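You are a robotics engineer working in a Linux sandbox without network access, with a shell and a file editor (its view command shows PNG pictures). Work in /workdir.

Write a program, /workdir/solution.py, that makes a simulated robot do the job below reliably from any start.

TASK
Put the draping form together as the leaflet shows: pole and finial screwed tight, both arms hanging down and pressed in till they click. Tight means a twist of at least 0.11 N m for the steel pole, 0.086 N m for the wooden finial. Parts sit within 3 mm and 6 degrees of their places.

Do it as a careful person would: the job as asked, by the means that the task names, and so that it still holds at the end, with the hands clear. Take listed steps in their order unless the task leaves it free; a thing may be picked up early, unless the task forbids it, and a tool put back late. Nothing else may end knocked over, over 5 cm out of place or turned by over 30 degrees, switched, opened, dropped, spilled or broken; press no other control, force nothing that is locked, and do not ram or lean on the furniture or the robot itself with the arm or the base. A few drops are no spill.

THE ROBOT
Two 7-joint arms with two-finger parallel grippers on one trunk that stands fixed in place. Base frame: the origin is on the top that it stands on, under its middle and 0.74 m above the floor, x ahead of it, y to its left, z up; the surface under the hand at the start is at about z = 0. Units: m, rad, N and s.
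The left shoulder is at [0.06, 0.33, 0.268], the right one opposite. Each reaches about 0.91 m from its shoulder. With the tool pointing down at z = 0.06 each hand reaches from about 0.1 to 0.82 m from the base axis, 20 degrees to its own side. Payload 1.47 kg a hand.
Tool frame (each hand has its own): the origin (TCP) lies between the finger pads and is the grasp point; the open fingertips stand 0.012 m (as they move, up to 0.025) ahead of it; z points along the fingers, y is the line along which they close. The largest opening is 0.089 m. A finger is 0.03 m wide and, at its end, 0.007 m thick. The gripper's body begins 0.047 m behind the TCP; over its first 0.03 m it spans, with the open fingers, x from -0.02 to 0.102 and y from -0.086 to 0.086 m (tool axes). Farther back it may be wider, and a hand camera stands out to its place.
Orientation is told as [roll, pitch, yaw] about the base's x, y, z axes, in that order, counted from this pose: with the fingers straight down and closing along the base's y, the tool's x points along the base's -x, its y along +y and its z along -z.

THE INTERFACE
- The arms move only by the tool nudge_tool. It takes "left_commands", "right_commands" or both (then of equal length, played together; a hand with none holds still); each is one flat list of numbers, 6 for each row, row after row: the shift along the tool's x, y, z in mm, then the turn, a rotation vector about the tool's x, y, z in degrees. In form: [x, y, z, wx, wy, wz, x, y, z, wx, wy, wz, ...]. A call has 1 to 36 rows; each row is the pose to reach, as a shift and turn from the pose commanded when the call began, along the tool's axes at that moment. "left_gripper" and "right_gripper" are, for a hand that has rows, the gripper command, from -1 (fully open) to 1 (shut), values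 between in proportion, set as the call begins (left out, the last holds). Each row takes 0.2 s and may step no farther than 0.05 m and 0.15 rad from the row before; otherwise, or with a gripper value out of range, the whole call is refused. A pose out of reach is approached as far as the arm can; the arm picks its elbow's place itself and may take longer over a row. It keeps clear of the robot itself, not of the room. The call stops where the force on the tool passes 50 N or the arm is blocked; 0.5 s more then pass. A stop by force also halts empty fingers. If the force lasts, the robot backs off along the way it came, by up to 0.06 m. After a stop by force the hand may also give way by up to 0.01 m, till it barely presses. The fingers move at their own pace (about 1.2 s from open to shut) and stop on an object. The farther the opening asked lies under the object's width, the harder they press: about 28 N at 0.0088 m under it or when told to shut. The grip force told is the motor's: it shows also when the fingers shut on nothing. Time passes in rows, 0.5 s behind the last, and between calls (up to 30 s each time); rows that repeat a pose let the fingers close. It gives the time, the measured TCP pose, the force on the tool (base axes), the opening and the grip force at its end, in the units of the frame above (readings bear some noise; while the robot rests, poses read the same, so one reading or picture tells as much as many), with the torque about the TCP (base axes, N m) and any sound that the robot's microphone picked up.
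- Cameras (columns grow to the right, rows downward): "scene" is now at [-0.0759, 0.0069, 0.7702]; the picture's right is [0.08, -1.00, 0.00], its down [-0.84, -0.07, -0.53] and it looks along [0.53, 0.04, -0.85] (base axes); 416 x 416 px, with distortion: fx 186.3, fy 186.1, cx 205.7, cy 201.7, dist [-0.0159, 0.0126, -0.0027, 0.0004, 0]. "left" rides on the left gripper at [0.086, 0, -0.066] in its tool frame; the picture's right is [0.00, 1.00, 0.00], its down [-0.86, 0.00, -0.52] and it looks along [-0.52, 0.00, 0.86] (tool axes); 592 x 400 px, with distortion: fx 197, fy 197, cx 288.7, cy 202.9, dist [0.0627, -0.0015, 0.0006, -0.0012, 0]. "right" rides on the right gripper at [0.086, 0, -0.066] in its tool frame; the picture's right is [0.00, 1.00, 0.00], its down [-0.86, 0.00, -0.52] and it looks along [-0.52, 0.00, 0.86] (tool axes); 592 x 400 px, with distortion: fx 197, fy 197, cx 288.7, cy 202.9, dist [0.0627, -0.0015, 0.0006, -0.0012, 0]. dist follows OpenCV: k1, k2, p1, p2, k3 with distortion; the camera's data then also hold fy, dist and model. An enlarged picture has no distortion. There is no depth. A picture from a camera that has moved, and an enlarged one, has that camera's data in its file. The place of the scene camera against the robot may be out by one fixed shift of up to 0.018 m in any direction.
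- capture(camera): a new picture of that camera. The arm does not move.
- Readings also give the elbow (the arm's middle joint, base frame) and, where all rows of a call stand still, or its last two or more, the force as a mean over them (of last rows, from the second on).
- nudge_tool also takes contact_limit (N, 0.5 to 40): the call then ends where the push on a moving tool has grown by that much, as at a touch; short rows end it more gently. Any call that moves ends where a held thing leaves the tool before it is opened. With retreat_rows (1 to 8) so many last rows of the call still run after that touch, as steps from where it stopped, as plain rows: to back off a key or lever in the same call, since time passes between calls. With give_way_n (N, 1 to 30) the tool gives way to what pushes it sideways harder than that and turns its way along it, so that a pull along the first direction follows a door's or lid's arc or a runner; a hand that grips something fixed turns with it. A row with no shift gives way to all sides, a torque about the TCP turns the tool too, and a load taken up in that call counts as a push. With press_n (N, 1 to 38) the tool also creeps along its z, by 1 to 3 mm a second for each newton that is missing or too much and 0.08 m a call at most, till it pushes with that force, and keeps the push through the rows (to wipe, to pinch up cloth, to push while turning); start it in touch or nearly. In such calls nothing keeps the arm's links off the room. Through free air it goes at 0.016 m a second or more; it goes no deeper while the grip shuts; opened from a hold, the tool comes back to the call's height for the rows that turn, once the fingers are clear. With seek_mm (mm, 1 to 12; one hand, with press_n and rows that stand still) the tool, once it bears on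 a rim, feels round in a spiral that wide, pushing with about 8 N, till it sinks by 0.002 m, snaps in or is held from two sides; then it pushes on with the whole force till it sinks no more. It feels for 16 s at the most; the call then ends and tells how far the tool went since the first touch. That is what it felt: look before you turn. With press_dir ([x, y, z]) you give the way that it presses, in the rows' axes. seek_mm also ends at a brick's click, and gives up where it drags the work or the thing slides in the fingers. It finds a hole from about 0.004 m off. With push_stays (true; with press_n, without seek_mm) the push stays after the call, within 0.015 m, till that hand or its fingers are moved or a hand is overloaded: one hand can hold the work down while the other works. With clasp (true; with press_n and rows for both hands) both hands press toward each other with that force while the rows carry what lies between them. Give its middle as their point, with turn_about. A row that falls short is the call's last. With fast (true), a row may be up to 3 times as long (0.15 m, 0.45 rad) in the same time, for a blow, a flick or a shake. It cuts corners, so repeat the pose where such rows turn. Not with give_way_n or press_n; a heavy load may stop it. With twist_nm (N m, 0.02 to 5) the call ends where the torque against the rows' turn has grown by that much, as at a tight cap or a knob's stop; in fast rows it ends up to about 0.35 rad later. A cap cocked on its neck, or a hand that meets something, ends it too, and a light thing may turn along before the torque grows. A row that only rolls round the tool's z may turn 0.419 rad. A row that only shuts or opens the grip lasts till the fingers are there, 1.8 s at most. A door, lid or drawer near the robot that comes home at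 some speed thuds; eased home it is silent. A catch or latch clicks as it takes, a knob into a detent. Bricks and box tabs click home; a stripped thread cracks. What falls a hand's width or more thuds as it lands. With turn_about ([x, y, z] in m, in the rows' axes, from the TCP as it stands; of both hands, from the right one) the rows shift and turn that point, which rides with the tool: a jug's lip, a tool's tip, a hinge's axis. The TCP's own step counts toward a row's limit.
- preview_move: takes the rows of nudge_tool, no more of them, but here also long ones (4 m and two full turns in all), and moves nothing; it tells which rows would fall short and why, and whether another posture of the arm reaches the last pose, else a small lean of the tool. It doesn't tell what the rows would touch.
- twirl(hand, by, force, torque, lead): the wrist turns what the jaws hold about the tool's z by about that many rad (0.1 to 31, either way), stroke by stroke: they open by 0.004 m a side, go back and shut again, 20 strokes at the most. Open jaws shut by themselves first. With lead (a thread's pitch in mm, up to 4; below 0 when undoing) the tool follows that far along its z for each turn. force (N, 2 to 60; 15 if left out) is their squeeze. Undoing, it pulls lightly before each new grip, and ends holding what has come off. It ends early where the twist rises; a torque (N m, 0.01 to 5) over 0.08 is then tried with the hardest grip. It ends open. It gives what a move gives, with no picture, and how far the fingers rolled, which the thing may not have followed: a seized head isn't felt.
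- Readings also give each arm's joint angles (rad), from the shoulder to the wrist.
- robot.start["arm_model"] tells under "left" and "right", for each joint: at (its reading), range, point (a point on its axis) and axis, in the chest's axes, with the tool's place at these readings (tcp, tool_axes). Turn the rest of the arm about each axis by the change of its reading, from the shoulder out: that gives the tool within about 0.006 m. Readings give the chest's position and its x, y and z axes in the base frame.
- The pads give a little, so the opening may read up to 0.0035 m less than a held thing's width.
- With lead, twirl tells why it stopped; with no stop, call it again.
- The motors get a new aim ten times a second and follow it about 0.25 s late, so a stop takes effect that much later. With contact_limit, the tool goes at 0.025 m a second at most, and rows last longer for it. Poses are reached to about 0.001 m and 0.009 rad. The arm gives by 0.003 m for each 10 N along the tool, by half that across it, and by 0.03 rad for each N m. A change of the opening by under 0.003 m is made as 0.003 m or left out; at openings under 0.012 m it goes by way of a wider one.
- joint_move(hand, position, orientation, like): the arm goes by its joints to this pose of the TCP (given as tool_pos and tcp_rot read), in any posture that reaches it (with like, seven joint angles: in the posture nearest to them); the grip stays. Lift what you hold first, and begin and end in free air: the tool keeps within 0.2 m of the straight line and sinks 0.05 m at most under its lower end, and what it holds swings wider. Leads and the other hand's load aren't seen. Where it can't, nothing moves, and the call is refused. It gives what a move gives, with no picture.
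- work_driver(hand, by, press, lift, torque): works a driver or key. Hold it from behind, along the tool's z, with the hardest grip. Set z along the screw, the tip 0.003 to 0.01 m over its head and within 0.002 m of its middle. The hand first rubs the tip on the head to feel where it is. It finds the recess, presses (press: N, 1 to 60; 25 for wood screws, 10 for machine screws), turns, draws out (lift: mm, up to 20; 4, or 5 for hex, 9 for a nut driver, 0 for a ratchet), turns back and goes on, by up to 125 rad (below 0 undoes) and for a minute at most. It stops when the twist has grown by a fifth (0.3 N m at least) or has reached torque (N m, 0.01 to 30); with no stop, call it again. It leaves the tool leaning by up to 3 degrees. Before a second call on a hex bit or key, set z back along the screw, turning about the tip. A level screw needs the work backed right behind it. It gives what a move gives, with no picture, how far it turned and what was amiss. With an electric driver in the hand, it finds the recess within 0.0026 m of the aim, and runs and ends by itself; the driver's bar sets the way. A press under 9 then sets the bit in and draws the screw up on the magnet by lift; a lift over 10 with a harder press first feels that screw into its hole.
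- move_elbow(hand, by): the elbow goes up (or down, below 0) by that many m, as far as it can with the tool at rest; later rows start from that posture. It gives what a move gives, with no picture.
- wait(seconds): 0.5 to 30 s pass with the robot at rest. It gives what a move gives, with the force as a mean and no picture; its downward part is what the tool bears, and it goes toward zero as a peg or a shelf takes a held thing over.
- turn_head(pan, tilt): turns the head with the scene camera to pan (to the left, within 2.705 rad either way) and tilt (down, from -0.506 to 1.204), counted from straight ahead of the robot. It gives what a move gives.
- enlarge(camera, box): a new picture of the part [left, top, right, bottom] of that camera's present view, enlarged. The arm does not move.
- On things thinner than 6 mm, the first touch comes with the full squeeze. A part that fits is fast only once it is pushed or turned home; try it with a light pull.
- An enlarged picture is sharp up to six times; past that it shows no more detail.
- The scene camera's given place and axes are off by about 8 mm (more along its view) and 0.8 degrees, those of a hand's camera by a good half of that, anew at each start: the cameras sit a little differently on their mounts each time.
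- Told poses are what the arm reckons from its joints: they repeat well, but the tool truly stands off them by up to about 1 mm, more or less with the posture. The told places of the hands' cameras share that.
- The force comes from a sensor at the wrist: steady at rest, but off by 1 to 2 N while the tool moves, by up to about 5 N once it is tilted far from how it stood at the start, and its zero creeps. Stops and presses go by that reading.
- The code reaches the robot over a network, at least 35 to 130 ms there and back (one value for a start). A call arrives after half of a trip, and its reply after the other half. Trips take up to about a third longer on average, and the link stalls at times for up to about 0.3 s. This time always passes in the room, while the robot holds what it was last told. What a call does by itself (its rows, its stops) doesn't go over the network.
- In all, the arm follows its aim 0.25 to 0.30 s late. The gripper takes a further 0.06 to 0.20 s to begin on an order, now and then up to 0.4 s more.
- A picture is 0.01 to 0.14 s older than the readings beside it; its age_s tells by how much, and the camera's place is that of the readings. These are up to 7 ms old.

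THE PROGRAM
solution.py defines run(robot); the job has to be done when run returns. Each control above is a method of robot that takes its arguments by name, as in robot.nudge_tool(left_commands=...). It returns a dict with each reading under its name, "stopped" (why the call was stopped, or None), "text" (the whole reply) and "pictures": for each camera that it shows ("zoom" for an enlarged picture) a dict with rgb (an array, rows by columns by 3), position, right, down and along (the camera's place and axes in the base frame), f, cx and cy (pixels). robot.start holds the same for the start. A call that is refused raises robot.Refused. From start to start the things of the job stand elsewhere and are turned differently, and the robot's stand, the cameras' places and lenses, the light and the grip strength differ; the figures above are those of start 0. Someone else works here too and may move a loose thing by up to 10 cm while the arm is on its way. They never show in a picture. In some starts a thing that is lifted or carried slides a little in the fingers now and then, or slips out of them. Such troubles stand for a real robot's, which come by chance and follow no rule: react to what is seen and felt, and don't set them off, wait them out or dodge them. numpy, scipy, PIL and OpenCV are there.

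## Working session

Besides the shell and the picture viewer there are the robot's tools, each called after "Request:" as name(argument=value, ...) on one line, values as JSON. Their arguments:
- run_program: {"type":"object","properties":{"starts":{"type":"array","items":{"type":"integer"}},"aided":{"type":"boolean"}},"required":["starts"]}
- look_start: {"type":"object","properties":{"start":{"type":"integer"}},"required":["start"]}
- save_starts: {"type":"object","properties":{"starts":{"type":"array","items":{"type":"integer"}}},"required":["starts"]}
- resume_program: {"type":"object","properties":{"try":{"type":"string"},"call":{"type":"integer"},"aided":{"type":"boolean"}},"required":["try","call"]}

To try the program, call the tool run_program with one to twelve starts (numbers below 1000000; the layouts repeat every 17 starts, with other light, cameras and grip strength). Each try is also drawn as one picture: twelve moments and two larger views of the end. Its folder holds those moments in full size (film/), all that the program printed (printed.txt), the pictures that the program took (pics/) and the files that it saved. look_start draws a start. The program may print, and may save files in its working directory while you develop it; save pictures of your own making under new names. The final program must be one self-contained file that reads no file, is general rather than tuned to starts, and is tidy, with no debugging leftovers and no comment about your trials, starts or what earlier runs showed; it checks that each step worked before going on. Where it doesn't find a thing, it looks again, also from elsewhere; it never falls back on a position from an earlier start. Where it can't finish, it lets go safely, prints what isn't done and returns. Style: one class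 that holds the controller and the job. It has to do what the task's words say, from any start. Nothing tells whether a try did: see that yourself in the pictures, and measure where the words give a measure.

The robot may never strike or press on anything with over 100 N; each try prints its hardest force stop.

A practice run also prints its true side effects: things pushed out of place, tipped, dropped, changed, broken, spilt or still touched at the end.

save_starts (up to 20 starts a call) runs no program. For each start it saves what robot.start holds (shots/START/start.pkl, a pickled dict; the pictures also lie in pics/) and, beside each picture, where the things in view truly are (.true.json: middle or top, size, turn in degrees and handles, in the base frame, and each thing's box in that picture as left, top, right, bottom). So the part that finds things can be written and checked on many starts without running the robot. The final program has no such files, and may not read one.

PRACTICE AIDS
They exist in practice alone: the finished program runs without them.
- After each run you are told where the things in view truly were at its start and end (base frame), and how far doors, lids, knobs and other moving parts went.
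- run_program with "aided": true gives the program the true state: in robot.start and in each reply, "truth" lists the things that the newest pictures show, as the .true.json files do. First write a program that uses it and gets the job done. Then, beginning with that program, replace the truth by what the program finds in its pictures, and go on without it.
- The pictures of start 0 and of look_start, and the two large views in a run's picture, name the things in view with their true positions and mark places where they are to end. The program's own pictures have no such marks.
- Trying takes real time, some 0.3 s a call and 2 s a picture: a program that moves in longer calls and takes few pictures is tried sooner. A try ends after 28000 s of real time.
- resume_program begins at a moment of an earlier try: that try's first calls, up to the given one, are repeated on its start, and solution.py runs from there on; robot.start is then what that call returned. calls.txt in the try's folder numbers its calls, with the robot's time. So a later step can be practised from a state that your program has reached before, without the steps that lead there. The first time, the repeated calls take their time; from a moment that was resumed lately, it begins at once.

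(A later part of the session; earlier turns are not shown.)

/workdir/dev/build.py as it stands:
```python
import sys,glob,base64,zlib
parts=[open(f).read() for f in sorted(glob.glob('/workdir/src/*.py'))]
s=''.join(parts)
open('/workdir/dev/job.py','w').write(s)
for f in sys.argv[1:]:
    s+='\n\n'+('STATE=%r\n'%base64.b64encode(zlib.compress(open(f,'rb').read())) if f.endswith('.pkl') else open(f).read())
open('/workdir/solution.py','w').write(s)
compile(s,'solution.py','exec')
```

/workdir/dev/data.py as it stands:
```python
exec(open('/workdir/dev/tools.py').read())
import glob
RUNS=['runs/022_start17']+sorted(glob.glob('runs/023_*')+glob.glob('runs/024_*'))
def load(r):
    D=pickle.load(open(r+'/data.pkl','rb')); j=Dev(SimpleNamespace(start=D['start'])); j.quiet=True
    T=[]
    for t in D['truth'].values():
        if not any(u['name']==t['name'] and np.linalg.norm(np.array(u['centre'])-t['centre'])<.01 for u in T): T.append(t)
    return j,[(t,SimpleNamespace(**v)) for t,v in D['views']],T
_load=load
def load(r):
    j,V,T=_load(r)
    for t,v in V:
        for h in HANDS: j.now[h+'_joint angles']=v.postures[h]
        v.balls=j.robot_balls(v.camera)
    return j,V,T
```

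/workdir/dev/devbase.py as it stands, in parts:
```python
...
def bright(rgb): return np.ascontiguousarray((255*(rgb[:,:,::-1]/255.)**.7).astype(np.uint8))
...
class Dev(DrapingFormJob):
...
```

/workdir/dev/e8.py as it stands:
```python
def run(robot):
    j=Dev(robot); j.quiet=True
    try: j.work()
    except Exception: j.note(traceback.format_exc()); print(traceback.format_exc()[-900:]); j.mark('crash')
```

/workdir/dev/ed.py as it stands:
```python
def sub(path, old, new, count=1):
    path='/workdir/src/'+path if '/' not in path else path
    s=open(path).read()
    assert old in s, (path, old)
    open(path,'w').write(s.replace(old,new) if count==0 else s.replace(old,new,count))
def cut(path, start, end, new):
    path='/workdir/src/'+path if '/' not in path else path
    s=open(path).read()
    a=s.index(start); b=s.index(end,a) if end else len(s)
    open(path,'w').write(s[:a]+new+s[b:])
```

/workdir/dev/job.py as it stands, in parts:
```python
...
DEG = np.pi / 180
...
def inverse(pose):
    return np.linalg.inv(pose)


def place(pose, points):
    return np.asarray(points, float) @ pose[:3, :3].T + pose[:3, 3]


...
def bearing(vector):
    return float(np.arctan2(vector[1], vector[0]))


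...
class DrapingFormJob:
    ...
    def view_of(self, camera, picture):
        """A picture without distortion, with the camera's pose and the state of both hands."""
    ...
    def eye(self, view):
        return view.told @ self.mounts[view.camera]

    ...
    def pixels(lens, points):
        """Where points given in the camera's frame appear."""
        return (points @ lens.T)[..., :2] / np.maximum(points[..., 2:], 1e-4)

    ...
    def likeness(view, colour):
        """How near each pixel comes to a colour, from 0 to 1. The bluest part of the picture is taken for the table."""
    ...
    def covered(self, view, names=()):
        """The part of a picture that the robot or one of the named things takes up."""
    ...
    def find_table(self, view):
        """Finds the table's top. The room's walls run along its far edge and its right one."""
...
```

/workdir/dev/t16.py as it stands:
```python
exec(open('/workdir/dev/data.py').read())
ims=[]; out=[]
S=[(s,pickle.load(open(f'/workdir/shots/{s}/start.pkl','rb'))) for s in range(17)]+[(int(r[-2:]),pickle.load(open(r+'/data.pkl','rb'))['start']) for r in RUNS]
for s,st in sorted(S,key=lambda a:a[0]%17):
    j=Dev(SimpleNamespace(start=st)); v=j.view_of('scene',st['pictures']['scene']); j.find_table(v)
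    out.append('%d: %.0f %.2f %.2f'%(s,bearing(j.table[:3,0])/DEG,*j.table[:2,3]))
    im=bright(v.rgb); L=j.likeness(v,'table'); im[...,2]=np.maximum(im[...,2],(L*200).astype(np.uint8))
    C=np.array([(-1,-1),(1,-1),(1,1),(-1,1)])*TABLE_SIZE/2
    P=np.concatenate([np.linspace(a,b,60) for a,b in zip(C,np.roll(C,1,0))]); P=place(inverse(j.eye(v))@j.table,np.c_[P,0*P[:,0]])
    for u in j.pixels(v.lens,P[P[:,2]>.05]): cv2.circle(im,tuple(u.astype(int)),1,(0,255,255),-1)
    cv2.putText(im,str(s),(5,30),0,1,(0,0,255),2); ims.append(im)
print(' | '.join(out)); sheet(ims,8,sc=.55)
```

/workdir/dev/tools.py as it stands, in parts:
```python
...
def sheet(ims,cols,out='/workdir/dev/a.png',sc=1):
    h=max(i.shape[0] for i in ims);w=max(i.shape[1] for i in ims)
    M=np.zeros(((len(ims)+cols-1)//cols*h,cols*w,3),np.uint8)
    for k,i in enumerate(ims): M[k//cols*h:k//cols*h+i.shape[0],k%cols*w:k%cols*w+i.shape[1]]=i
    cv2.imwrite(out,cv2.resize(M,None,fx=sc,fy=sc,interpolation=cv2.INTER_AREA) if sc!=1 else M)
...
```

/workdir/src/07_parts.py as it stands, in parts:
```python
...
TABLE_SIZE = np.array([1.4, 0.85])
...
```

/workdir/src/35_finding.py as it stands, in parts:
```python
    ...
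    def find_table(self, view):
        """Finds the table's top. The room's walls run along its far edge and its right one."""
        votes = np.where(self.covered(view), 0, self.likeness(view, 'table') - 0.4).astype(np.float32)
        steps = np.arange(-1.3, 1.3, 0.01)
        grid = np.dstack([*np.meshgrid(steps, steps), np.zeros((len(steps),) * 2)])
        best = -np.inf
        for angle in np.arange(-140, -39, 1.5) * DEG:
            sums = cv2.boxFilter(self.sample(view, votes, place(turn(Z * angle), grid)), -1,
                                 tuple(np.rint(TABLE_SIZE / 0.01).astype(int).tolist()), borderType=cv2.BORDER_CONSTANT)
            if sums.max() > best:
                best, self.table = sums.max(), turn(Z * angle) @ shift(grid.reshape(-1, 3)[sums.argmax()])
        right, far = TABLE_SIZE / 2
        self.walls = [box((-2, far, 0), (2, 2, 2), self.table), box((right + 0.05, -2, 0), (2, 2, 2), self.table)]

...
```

```bash
cd /workdir; cat > dev/t18.py <<'E'
exec(open('/workdir/dev/data.py').read())
ims=[]
for s in (7,6,8):
    st=pickle.load(open(f'/workdir/shots/{s}/start.pkl','rb'))
    j=Dev(SimpleNamespace(start=st)); v=j.view_of('scene',st['pictures']['scene']); j.find_table(v)
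    im=bright(v.rgb); L=j.likeness(v,'table'); c=j.covered(v)
    C=np.array([(-1,-1),(1,-1),(1,1),(-1,1)])*TABLE_SIZE/2
    P=np.concatenate([np.linspace(a,b,60) for a,b in zip(C,np.roll(C,1,0))]); P=place(inverse(j.eye(v))@j.table,np.c_[P,0*P[:,0]])
    for u in j.pixels(v.lens,P[P[:,2]>.05]): cv2.circle(im,tuple(u.astype(int)),1,(0,255,255),-1)
    ims+=[im,np.dstack([c*120,L*255,L*255]).astype(np.uint8)]
    print(s,bearing(j.table[:3,0])/DEG,j.table[:2,3])
sheet(ims,2)
E
python3 dev/build.py dev/devbase.py dev/e8.py; python3 dev/t18.py
```

```text
7 -113.0 [ 0.1246 -0.3462]
6 -111.5 [0.2893 0.0795]
8 -111.5 [0.3242 0.141 ]
```

View /workdir/dev/a.png

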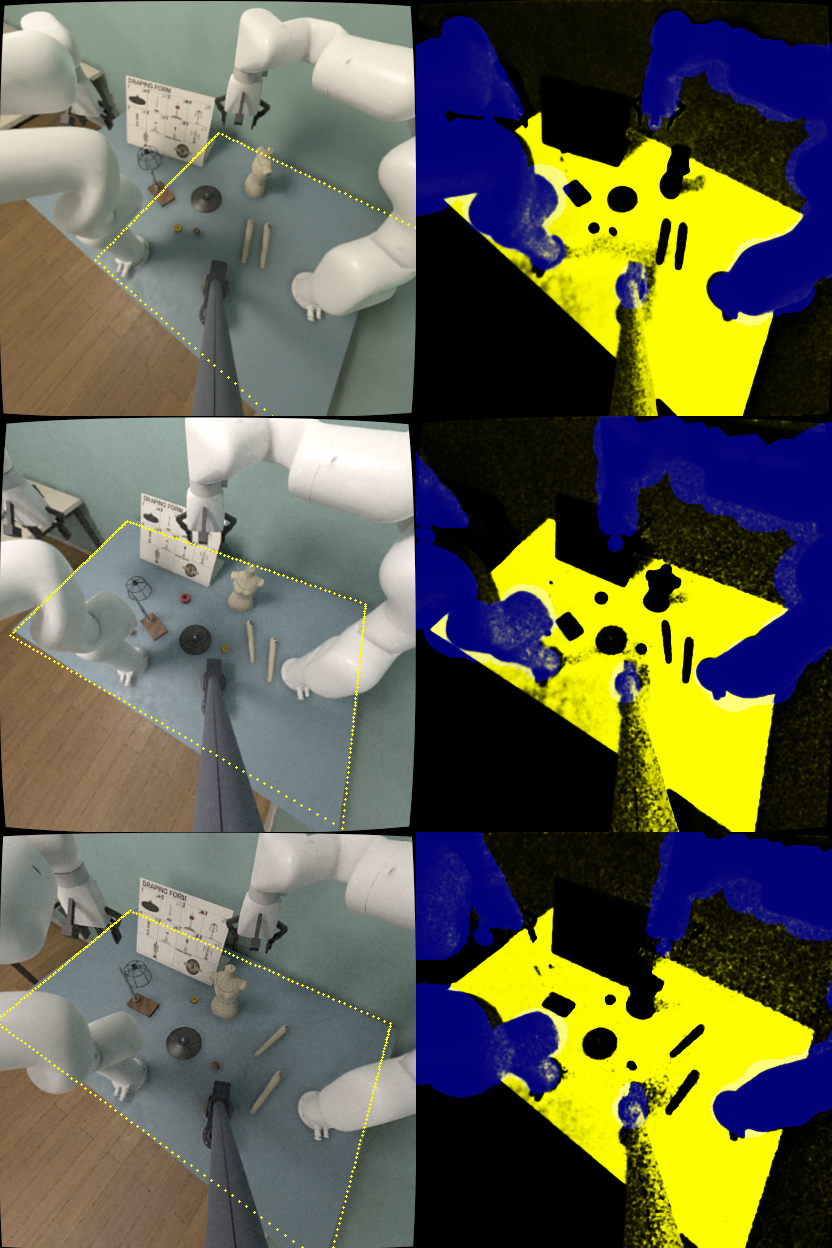

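```bash
cd /workdir; python3 - <<'E'
exec(open('/workdir/dev/ed.py').read())
sub('35_finding.py',"self.likeness(view, 'table') - 0.4)","(self.likeness(view, 'table') > 0.5) - 0.15)")
E
python3 dev/build.py dev/devbase.py dev/e8.py; python3 dev/t16.py
```

```text
0: -70 0.33 -0.04 | 17: -66 0.36 -0.03 | 1: -112 0.27 0.09 | 18: -110 0.28 0.11 | 2: -68 0.35 -0.03 | 19: -66 0.35 -0.02 | 3: -68 0.31 -0.00 | 20: -68 0.31 0.02 | 4: -113 0.34 0.15 | 21: -112 0.31 0.18 | 5: -66 0.35 0.01 | 22: -66 0.33 -0.03 | 6: -112 0.29 0.08 | 23: -114 0.26 0.07 | 7: -112 0.33 0.15 | 24: -113 0.32 0.14 | 8: -113 0.33 0.14 | 25: -113 0.30 0.14 | 9: -70 0.33 -0.03 | 10: -68 0.34 -0.02 | 27: -68 0.33 0.01 | 11: -68 0.33 -0.03 | 12: -112 0.32 0.13 | 29: -113 0.31 0.15 | 13: -114 0.33 0.05 | 30: -113 0.33 0.03 | 14: -70 0.36 -0.12 | 31: -68 0.35 -0.10 | 15: -65 0.33 -0.03 | 32: -65 0.37 -0.07 | 16: -110 0.31 0.18 | 33: -112 0.30 0.15
```

View /workdir/dev/a.png

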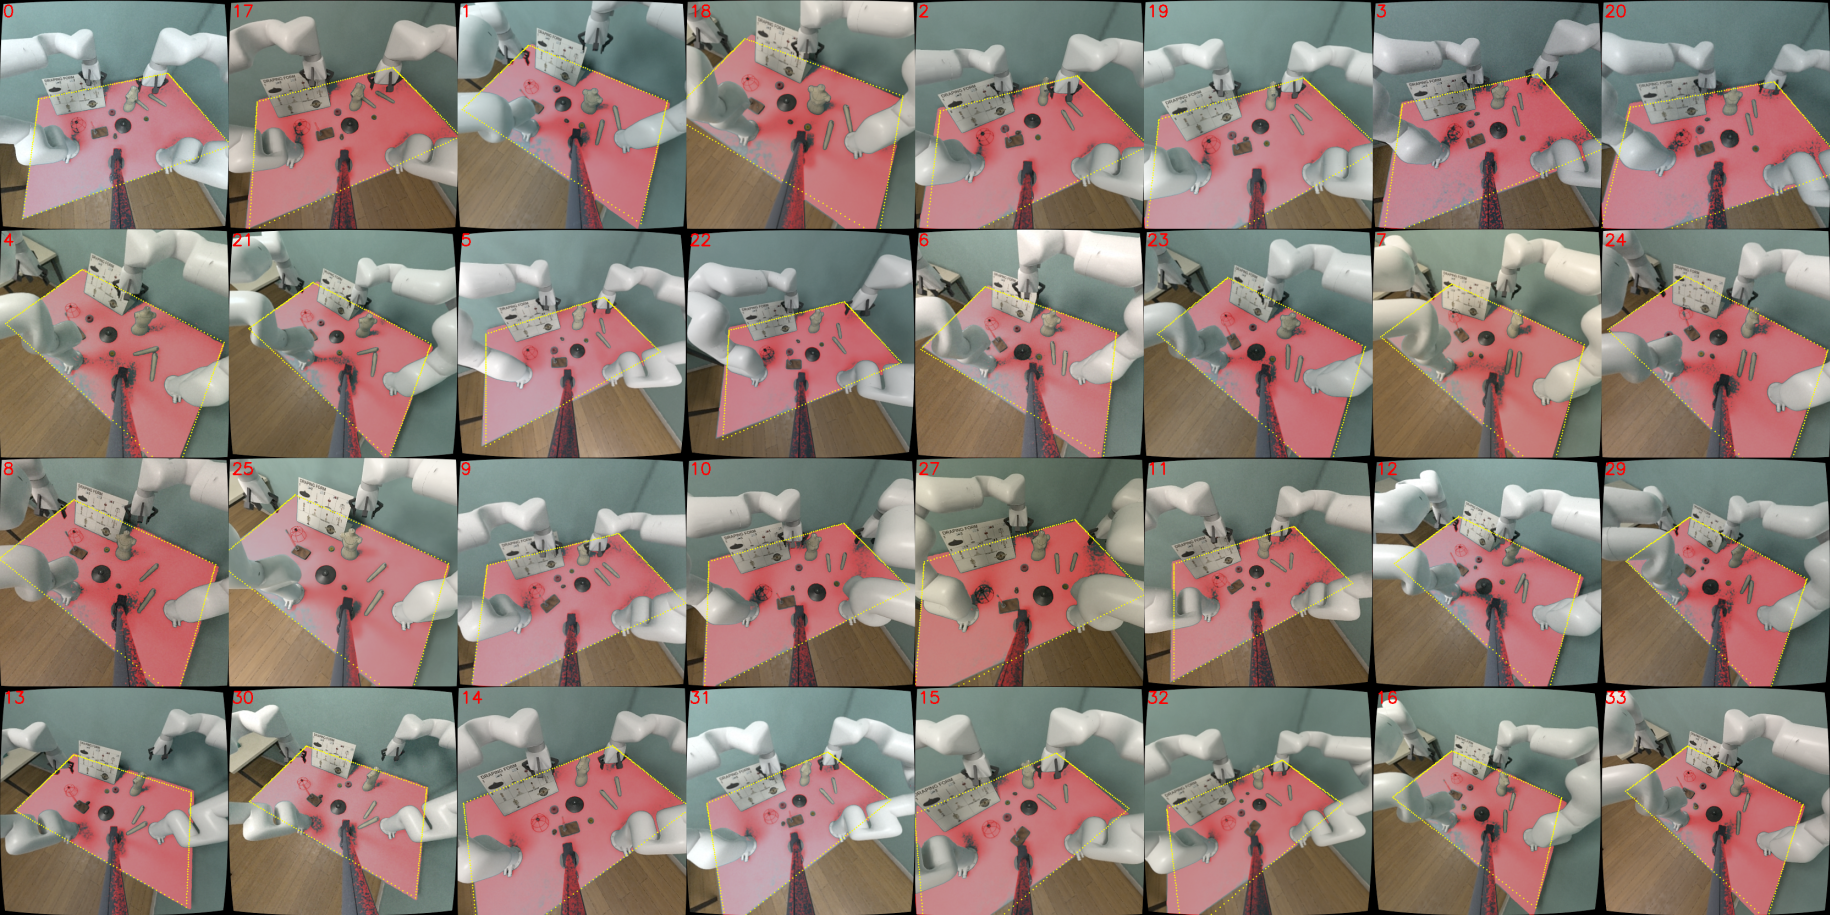

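Request:
run_program(starts=[51,53,59,62])

```text
start 51: the program ran to its end; ended at 644 s after 417 calls; force stops 0; side effects: none; picture: runs/026_start51/film.png
truly, at the start (base frame, m): cast iron foot middle [0.277, -0.034, 0.022], turned -37.0 degrees; ring pincushion middle [0.385, 0.065, 0.012], turned -106.0 degrees; skirt cage middle [0.24, 0.32, 0.039], turned -46.0 degrees; linen torso middle [0.459, -0.081, 0.131], turned -43.0 degrees; neck plate middle [0.354, -0.226, 0.005], turned 175.0 degrees; steel pole middle [0.187, 0.171, 0.119], turned -70.0 degrees; wooden finial middle [0.177, 0.022, 0.013], turned -39.0 degrees; padded arm middle [0.564, -0.344, 0.016], turned 143.0 degrees; padded arm middle [0.511, -0.183, 0.016], turned 138.0 degrees; draping form leaflet middle [0.475, 0.361, 0.133], turned -72.0 degrees; peg block middle [0.197, 0.143, 0.015], turned -70.0 degrees
truly, at the end (base frame, m): cast iron foot middle [0.276, -0.034, 0.022], turned -39.0 degrees; ring pincushion middle [0.276, -0.033, 0.058], turned -124.0 degrees; skirt cage middle [0.276, -0.034, 0.131], turned -48.0 degrees; linen torso middle [0.277, -0.034, 0.302], turned -18.0 degrees; neck plate middle [0.354, -0.226, 0.005], turned 175.0 degrees; steel pole middle [0.276, -0.034, 0.133], turned -91.0 degrees; wooden finial middle [0.177, 0.022, 0.013], turned -39.0 degrees; padded arm middle [0.564, -0.344, 0.016], turned 143.0 degrees; padded arm middle [0.511, -0.183, 0.016], turned 138.0 degrees
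the cage: the cage slipped out of the fingers
standing the finial up: the finial could not be stood up
standing the finial up: the finial could not be stood up
standing the finial up: the finial could not be stood up
Not done: standing the finial up, the neck plate, the finial, the first arm, the second arm

start 53: the program ran to its end; ended at 274 s after 179 calls; force stops 0; side effects: none; picture: runs/026_start53/film.png
truly, at the start (base frame, m): cast iron foot middle [0.392, -0.026, 0.022], turned 30.0 degrees; ring pincushion middle [0.309, 0.176, 0.012], turned -51.0 degrees; skirt cage middle [0.24, 0.307, 0.039], turned -79.0 degrees; linen torso middle [0.604, -0.119, 0.131], turned 0.0 degrees; neck plate middle [0.253, -0.067, 0.005], turned -113.0 degrees; steel pole middle [0.211, 0.127, 0.119], turned -75.0 degrees; wooden finial middle [0.283, 0.078, 0.013], turned 3.0 degrees; padded arm middle [0.527, -0.385, 0.016], turned 124.0 degrees; padded arm middle [0.408, -0.308, 0.016], turned 110.0 degrees; draping form leaflet middle [0.458, 0.354, 0.133], turned -60.0 degrees; peg block middle [0.218, 0.098, 0.015], turned -75.0 degrees
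truly, at the end (base frame, m): cast iron foot middle [0.392, -0.026, 0.022], turned 30.0 degrees; ring pincushion middle [0.309, 0.176, 0.012], turned -51.0 degrees; skirt cage middle [0.24, 0.307, 0.039], turned -79.0 degrees; linen torso middle [0.604, -0.119, 0.131], turned 0.0 degrees; neck plate middle [0.246, -0.063, 0.005], turned -116.0 degrees; steel pole middle [0.262, -0.087, 0.009], turned 155.0 degrees; wooden finial middle [0.283, 0.078, 0.013], turned 3.0 degrees; padded arm middle [0.527, -0.385, 0.016], turned 124.0 degrees; padded arm middle [0.408, -0.308, 0.016], turned 110.0 degrees
screwing the pole on: the pole slipped out of the fingers
screwing the pole on: the pole is not where it was
screwing the pole on: the pole is not where it was
Not done: screwing the pole on, tightening the pole, the pincushion, the cage, the torso, standing the finial up, the neck plate, the finial, the first arm, the second arm

start 59: the program ran to its end; ended at 782 s after 547 calls; force stops 0; side effects: none; picture: runs/026_start59/film.png
truly, at the start (base frame, m): cast iron foot middle [0.219, 0.166, 0.022], turned -160.0 degrees; ring pincushion middle [0.236, 0.4, 0.012], turned -179.0 degrees; skirt cage middle [0.499, 0.443, 0.039], turned -111.0 degrees; linen torso middle [0.398, 0.036, 0.131], turned -101.0 degrees; neck plate middle [0.423, 0.169, 0.005], turned 52.0 degrees; steel pole middle [0.365, 0.403, 0.119], turned -109.0 degrees; wooden finial middle [0.149, 0.031, 0.015], turned 56.0 degrees; padded arm middle [0.089, -0.163, 0.016], turned 61.0 degrees; padded arm middle [0.287, -0.17, 0.016], turned 53.0 degrees; peg block middle [0.355, 0.375, 0.015], turned -109.0 degrees; draping form leaflet middle [0.669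, 0.275, 0.133], turned -109.0 degrees
truly, at the end (base frame, m): cast iron foot middle [0.221, 0.173, 0.022], turned -167.0 degrees; ring pincushion middle [0.222, 0.172, 0.058], turned 75.0 degrees; skirt cage middle [0.221, 0.172, 0.131], turned 150.0 degrees; linen torso middle [0.221, 0.176, 0.302], turned -135.0 degrees; neck plate middle [0.223, 0.177, 0.42], turned 60.0 degrees; steel pole middle [0.221, 0.173, 0.133], turned -157.0 degrees; wooden finial middle [0.115, 0.266, 0.021], turned 10.0 degrees; padded arm middle [0.089, -0.163, 0.016], turned 61.0 degrees; padded arm middle [0.287, -0.17, 0.016], turned 53.0 degrees
standing the finial up: the finial is not where it was
standing the finial up: the finial is not where it was
the finial: the finial slipped out of the fingers
the finial: the finial could not be stood up
the finial: the finial is not where it was
Not done: the finial, the first arm, the second arm

start 62: the program ran to its end; ended at 754 s after 553 calls; force stops 0; side effects: form cage on the floor; picture: runs/026_start62/film.png
truly, at the start (base frame, m): cast iron foot middle [0.348, -0.016, 0.022], turned -51.0 degrees; ring pincushion middle [0.373, 0.14, 0.012], turned -54.0 degrees; skirt cage middle [0.272, 0.295, 0.039], turned -69.0 degrees; linen torso middle [0.541, -0.092, 0.131], turned 55.0 degrees; neck plate middle [0.222, -0.107, 0.005], turned 2.0 degrees; steel pole middle [0.195, 0.184, 0.119], turned -54.0 degrees; wooden finial middle [0.188, 0.01, 0.015], turned -95.0 degrees; padded arm middle [0.452, -0.359, 0.016], turned 75.0 degrees; padded arm middle [0.406, -0.223, 0.016], turned 135.0 degrees; draping form leaflet middle [0.474, 0.356, 0.133], turned -65.0 degrees; peg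 block middle [0.213, 0.16, 0.015], turned -54.0 degrees
truly, at the end (base frame, m): cast iron foot middle [0.356, -0.016, 0.022], turned -80.0 degrees; ring pincushion middle [0.356, -0.016, 0.058], turned -84.0 degrees; skirt cage middle [0.255, 0.88, -0.121], turned 51.0 degrees; linen torso middle [0.541, -0.092, 0.131], turned 55.0 degrees; neck plate middle [0.222, -0.107, 0.005], turned 2.0 degrees; steel pole middle [0.356, -0.016, 0.133], turned -119.0 degrees; wooden finial middle [0.188, 0.01, 0.015], turned -95.0 degrees; padded arm middle [0.452, -0.359, 0.016], turned 75.0 degrees; padded arm middle [0.406, -0.223, 0.016], turned 135.0 degrees
tightening the pole: the pole did not get tight
tightening the pole: the pole did not get tight
the cage: the cage did not go down on to its seat
the cage: the cage did not go down on to its seat
the cage: the cage did not go down on to its seat
Not done: the cage, the torso, standing the finial up, the neck plate, the finial, the first arm, the second arm
f.swing(hand, stop, goal if stop is stops[-1] else None) for stop in stops):
                 ~~~^^^^^^^^^^^^^^^^^^^^^^^^^^^^^^^^^^^^^^^^^^^^^^^^^^^^^^^^^^^^^^^^^^^^^^^^^^^^^^^
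  File "solution.py", line 726, in <genexpr>
    if stops and all(self.swing(hand, stop, goal if stop is stops[-1] else None) for stop in stops):
                     ~~~~~~~~~~^^^^^^^^^^^^^^^^^^^^^^^^^^^^^^^^^^^^^^^^^^^^^^^^^
  File "solution.py", line 735, in swing
    reply = self.call(
        'joint_move', hand=hand, position=pose[:3, 3].tolist(), like=posture.tolist(),
        orientation=Rotation.from_matrix((pose @ FINGERS_DOWN)[:3, :3]).as_euler('xyz').tolist())
  File "solution.py", line 2108, in call
    r=super().call(control,**a); self.calls+=1
  File "solution.py", line 351, in call
    raise Setback(f'the {load[0]} slipped out of the fingers')
<run_path>.Setback: the cage slipped out of the fingers
```

```bash
cd /workdir; for r in 51 53; do echo == $r; grep -v -e "option" -e "  best" -e "located" runs/026_start$r/log.txt | cut -c1-220; done
```

```text
== 51
[81 #60 c21] calibrated left 7 0.8849 [0.2777 -0.0317 0.0001] [1.98 4.14 0.65] [0.0422 -0.2352 0.1159]
[120 #89 c22] calibrated right 7 0.8779 [0.2781 -0.0321 0] [5.82 4.13 -8.03] [-0.0502 -0.2865 0.5793]
[120 #89 c22] MARK step0
[127 #96 c23] refresh 0.9488 59 [0.3765 0.1949 0.0054] []
[139 #103 c26] inspected pole [np.float64(0.96)] [0.1874 0.1737 0.0152] [0.00 0.00 1.00]
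[152 #110 c26] close look pole 0.8903 219 [0.27 -1.06 0.01]
[153 #112 c27] close look pole 0.8911 210 [-0.2483 0.1309 0.0327]
[158 #115 c27] closed pole 0.0099 27.5 [0.1 0.4 0.3] [0.6082 0.1447 -0.0891]
[160 #116 c27] lifted pole 0.0099 [0.20 0.30 -1.60]
[160 #117 c27] load pole 0.8733 136 [0.7321 -0.1421 -0.3652] [-0.1145 0.187 -0.0014]
[160 #117 c27] MARK pole_taken
[164 #120 c27] load pole 0.8426 135 [-0.5833 -0.5521 -0.3385] [0.0708 -0.1303 -0.0016]
[168 #126 c27] line up pole 0.9123 290 [0.0844 -0.0486 0.4982] 0.9929 500 [0.1513 0.3464 -0.1656]
[171 #130 c27] line up pole 0.9002 295 [-0.6753 0.0012 0.635] 0.9831 495 [0.001 -0.0914 -0.0793]
[178 #135 c27] lowered pole stopped in row 6 (right hand): the force on the tool changed by as much as was asked; the commanded pose now lies on the row's line, as far along as the tool got 3.172 [0.40 0.50 -1.80] [-0.02
[250 #136 c27] twirl None 17.63 -0.3843
[275 #137 c27] twirl the twist at the wrist rose to the torque asked for 0.96 -0.9214
[278 #140 c28] form 0.8436 344 [0.1729 -0.0211 0.02]
[278 #140 c28] MARK step1
[282 #146 c28] refresh 0.8771 91 [-0.1387 -0.1169 0.0018] []
[297 #153 c29] form 0.8809 288 [-0.45 1.25 0.07]
[310 #164 c29] collar 47 [0 0 -0.0042 0.1183 0.1481 0.1938 0.1986 0.1651 0.1579 0.2031 0.2542] [1.20 -0.30 0.50]
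[312 #166 c29] MARK step2
[319 #174 c30] refresh 0.8753 91 [-0.99 -1.24 -0.00] []
[334 #183 c32] inspected ring [np.float64(0.88), np.float64(0.44)] [0.385 0.0664 -0.0002] [0.00 0.00 1.00]
[339 #187 c33] close look ring 0.7784 307 [0.2384 0.1592 -0.0709]
[340 #189 c33] close look ring 0.8311 335 [-0.3616 -0.0841 0.0022]
[346 #192 c33] closed ring 0.0512 27 [-0.70 -0.30 1.00] [0.1933 0.1652 -0.5724]
[348 #193 c33] lifted ring 0.0512 [-0.5 0 0.5]
[348 #194 c33] load ring 0.5393 352 [-1.27 -0.37 1.79] [-0.0796 0.1474 0.0793]
[348 #194 c33] MARK ring_taken
[354 #198 c34] load ring 0.7242 309 [0.4894 -0.1445 -0.9526] [-0.1001 0.608 0.0929]
[356 #201 c34] line up ring 0.8617 253 [0.5565 0.014 -0.178] 0.9573 172 [-1.05 -0.33 0.06]
[357 #204 c34] line up ring 0.7677 307 [-0.0194 -0.1265 0.0774] 0.9375 224 [0.064 -0.013 -0.0719]
[365 #207 c34] lowered ring None 117.4 [-0.7 -0.1 0.6] [0.1 -0.15 0.05] [-0.2164 -0.1402]
[365 #208 c35] line up ring 0.9079 76 [0.1021 0.0004 0.1271] 0.9304 230 [-0.4039 -0.3467 -0.0763]
[378 #215 c35] lowered ring stopped in row 11 (left hand): the force on the tool changed by as much as was asked; the commanded pose now lies on the row's line, as far along as the tool got 0.5813 [-0.60 0.10 1.10] [0.07
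[382 #217 c35] MARK step3
[387 #223 c35] refresh 0.9284 103 [0.6342 -0.4222 0.0052] []
[401 #231 c40] inspected cage [np.float64(0.74), np.float64(0.59)] [0.2404 0.3228 -0.0005] [0 0 1]
[411 #237 c41] close look cage 0.7816 560 [1.20 -1.73 -0.06]
[413 #239 c42] close look cage 0.8242 544 [0.1104 0.0446 -0.0713]
[418 #242 c42] closed cage 0.0229 27.7 [-0.70 1.70 1.30] [-0.3663 -0.017 0.0369]
[419 #242 c42] SETBACK the cage the cage slipped out of the fingers
[419 #242 c42] MARK setback_4_0
[425 #249 c42] refresh 0.9515 103 [0.5376 -0.3109 0.0045] []
[445 #268 c50] inspected cage [np.float64(0.72), np.float64(0.57)] [0.2425 0.3229 -0] [0 0 1]
[458 #274 c51] close look cage 0.7068 585 [-0.2286 -0.4752 -0.0504]
[459 #276 c52] close look cage 0.7413 543 [-0.3247 -0.072 -0.0689]
[464 #279 c52] closed cage 0.0229 28.1 [-1.00 1.90 1.50] [-0.1188 0.0097 0.5002]
[466 #280 c52] lifted cage 0.0229 [-1.10 2.10 0.10]
[466 #281 c52] load cage 0.9081 577 [-0.9022 0.9556 0.7567] [-0.3435 -0.4011 0.3125]
[466 #281 c52] MARK cage_taken
[471 #285 c53] load cage 0.8973 584 [0.1908 -0.2167 -0.2948] [0.1285 0.1482 0.1562]
[473 #288 c53] line up cage 0.8379 750 [0.9275 -0.3583 -0.1127] 0.7826 125 [1.71 -0.55 -0.03]
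[476 #291 c54] line up cage 0.7818 954 [-0.3421 -0.2274 0.0754] 0.6078 227 [-0.0724 0.1582 0.0092]
[483 #296 c54] lowered cage stopped in row 4 (right hand): the force on the tool changed by as much as was asked; the commanded pose now lies on the row's line, as far along as the tool got 77.16 [-1.20 0.70 -0.60] [-0.3
[488 #301 c54] lowered cage stopped in row 2 (right hand): the force on the tool changed by as much as was asked; the commanded pose now lies on the row's line, as far along as the tool got 79.75 [-1.30 0.90 1.50] [-0.34
[500 #309 c55] lowered cage stopped in row 9 (right hand): the force on the tool changed by as much as was asked; the commanded pose now lies on the row's line, as far along as the tool got 0.8721 [-1.00 1.80 1.90] [-0.3
[503 #311 c55] MARK step4
[507 #317 c55] refresh 0.8429 265 [-1.38 0.07 -0.01] []
[520 #324 c59] inspected torso [np.float64(0.88), np.float64(0.94), np.float64(0.55), np.float64(0.53), np.float64(0.37)] [0.4602 -0.0789 -0.0002] [0 0 1]
[527 #328 c61] close look torso 0.7598 324 [0.5096 -0.1838 -0.0283]
[528 #330 c61] close look torso 0.8046 308 [-0.3454 0.1006 0.0208]
[534 #333 c61] closed torso 0.0377 27.5 [0.7 0 0.6] [-0.4188 -0.2312 0.0555]
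[536 #334 c61] lifted torso 0.0377 [0.50 0.10 -1.70]
[536 #335 c61] load torso 0.8294 266 [0.3455 0.0713 0.1018] [-0.0856 0.2281 0.044]
[536 #335 c61] MARK torso_taken
[541 #340 c62] load torso 0.8333 265 [0.3607 0.3252 -0.0747] [-0.0087 0.2296 0.0306]
[545 #346 c62] line up torso 0.8838 379 [-0.382 0.2933 -0.5016] 0.6507 857 [-0.8745 0.1706 0.0295]
[551 #352 c63] line up torso 0.8815 379 [0.6518 -0.0123 -0.5526] 0.6678 806 [-0.0839 0.1825 0.0001]
[562 #358 c63] lowered torso stopped in row 11 (right hand): the force on the tool changed by as much as was asked; the commanded pose now lies on the row's line, as far along as the tool got 1.497 [0.30 0.30 -1.60] [-0.
[564 #360 c63] MARK step5
[569 #366 c64] refresh 0.8381 249 [-1.06 -0.20 -0.03] []
[588 #377 c67] inspected finial [np.float64(0.84), np.float64(0.37), np.float64(0.43), np.float64(0.36), np.float64(0.31)] [0.197 0.0248 0.0092] [-0.9826 -0.0775 0.1686]
[588 #377 c67] finial tilt 80.29
[588 #377 c67] SETBACK standing the finial up the finial could not be stood up
[588 #377 c67] MARK setback_6_0
[592 #383 c67] refresh 0.8372 249 [-1.11 -0.28 -0.03] []
[613 #396 c70] inspected finial [np.float64(0.82), np.float64(0.33), np.float64(0.44), np.float64(0.4), np.float64(0.29)] [0.1971 0.025 0.0092] [-0.9829 -0.0783 0.1668]
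[613 #396 c70] finial tilt 80.4
[613 #396 c70] SETBACK standing the finial up the finial could not be stood up
[613 #396 c70] MARK setback_6_1
[619 #402 c70] refresh 0.8416 249 [-1.06 -0.19 -0.03] []
[639 #414 c73] inspected finial [np.float64(0.84), np.float64(0.43), np.float64(0.4), np.float64(0.4), np.float64(0.25)] [0.197 0.0249 0.0091] [-0.9826 -0.0782 0.1685]
[639 #414 c73] finial tilt 80.3
[639 #414 c73] SETBACK standing the finial up the finial could not be stood up
[639 #414 c73] MARK setback_6_2
== 53
[62 #46 c13] calibrated left 7 0.8687 [0.3932 -0.0271 -0] [-1.61 -4.07 -2.43] [-0.0738 -0.3586 -0.0506]
[103 #75 c15] calibrated right 7 0.8458 [0.3929 -0.0271 -0.0001] [-4.06 -7.23 5.97] [0.5057 -0.5183 0.4534]
[103 #75 c15] MARK step0
[110 #82 c15] refresh 0.8627 51 [0.1186 0.3382 0.0027] []
[122 #88 c19] inspected pole [np.float64(0.54), np.float64(0.26), np.float64(0.36), np.float64(0.27), np.float64(0.24)] [0.1955 0.1228 0.0055] [0.00 0.00 1.00]
[135 #95 c20] close look pole 0.3726 196 [4.11 0.51 -0.00]
[137 #97 c20] close look pole 0.5816 193 [0.7849 0.3964 0.0051]
[141 #100 c20] closed pole 0.0099 27.7 [0.3 -0.1 -0.1] [0.1921 -0.0305 0.3364]
[144 #101 c20] lifted pole 0.0099 [0.30 -0.20 -1.80]
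[144 #102 c20] load pole 0.5867 169 [4.95 1.51 1.34] [0.1169 0.9075 -0.0013]
[144 #102 c20] MARK pole_taken
[147 #105 c21] load pole 0.6774 167 [5.11 -1.30 -1.17] [0.27 1.56 -0.01]
[149 #109 c21] line up pole 0.6245 306 [0.31 0.07 -1.37] 0.9756 524 [0.9816 -0.0818 -0.1358]
[152 #113 c21] line up pole 0.7048 315 [0.33 -0.10 -1.93] 0.9259 499 [-0.2094 0.0354 -0.0192]
[155 #115 c21] lowered pole stopped in row 6 (right hand): the force on the tool changed by as much as was asked; the commanded pose now lies on the row's line, as far along as the tool got 5.538 [0.00 -0.20 -1.50] [0.04
[176 #115 c21] SETBACK screwing the pole on the pole slipped out of the fingers
[176 #115 c21] MARK setback_1_0
[182 #122 c22] refresh 0.8622 51 [-0.289 0.3769 0] []
[228 #148 c46] inspected pole [] None None
[228 #148 c46] SETBACK screwing the pole on the pole is not where it was
[228 #148 c46] MARK setback_1_1
[228 #152 c46] refresh 0.847 51 [-0.2754 0.4229 -0.0001] []
[273 #178 c71] inspected pole [] None None
[273 #178 c71] SETBACK screwing the pole on the pole is not where it was
[273 #178 c71] MARK setback_1_2
```

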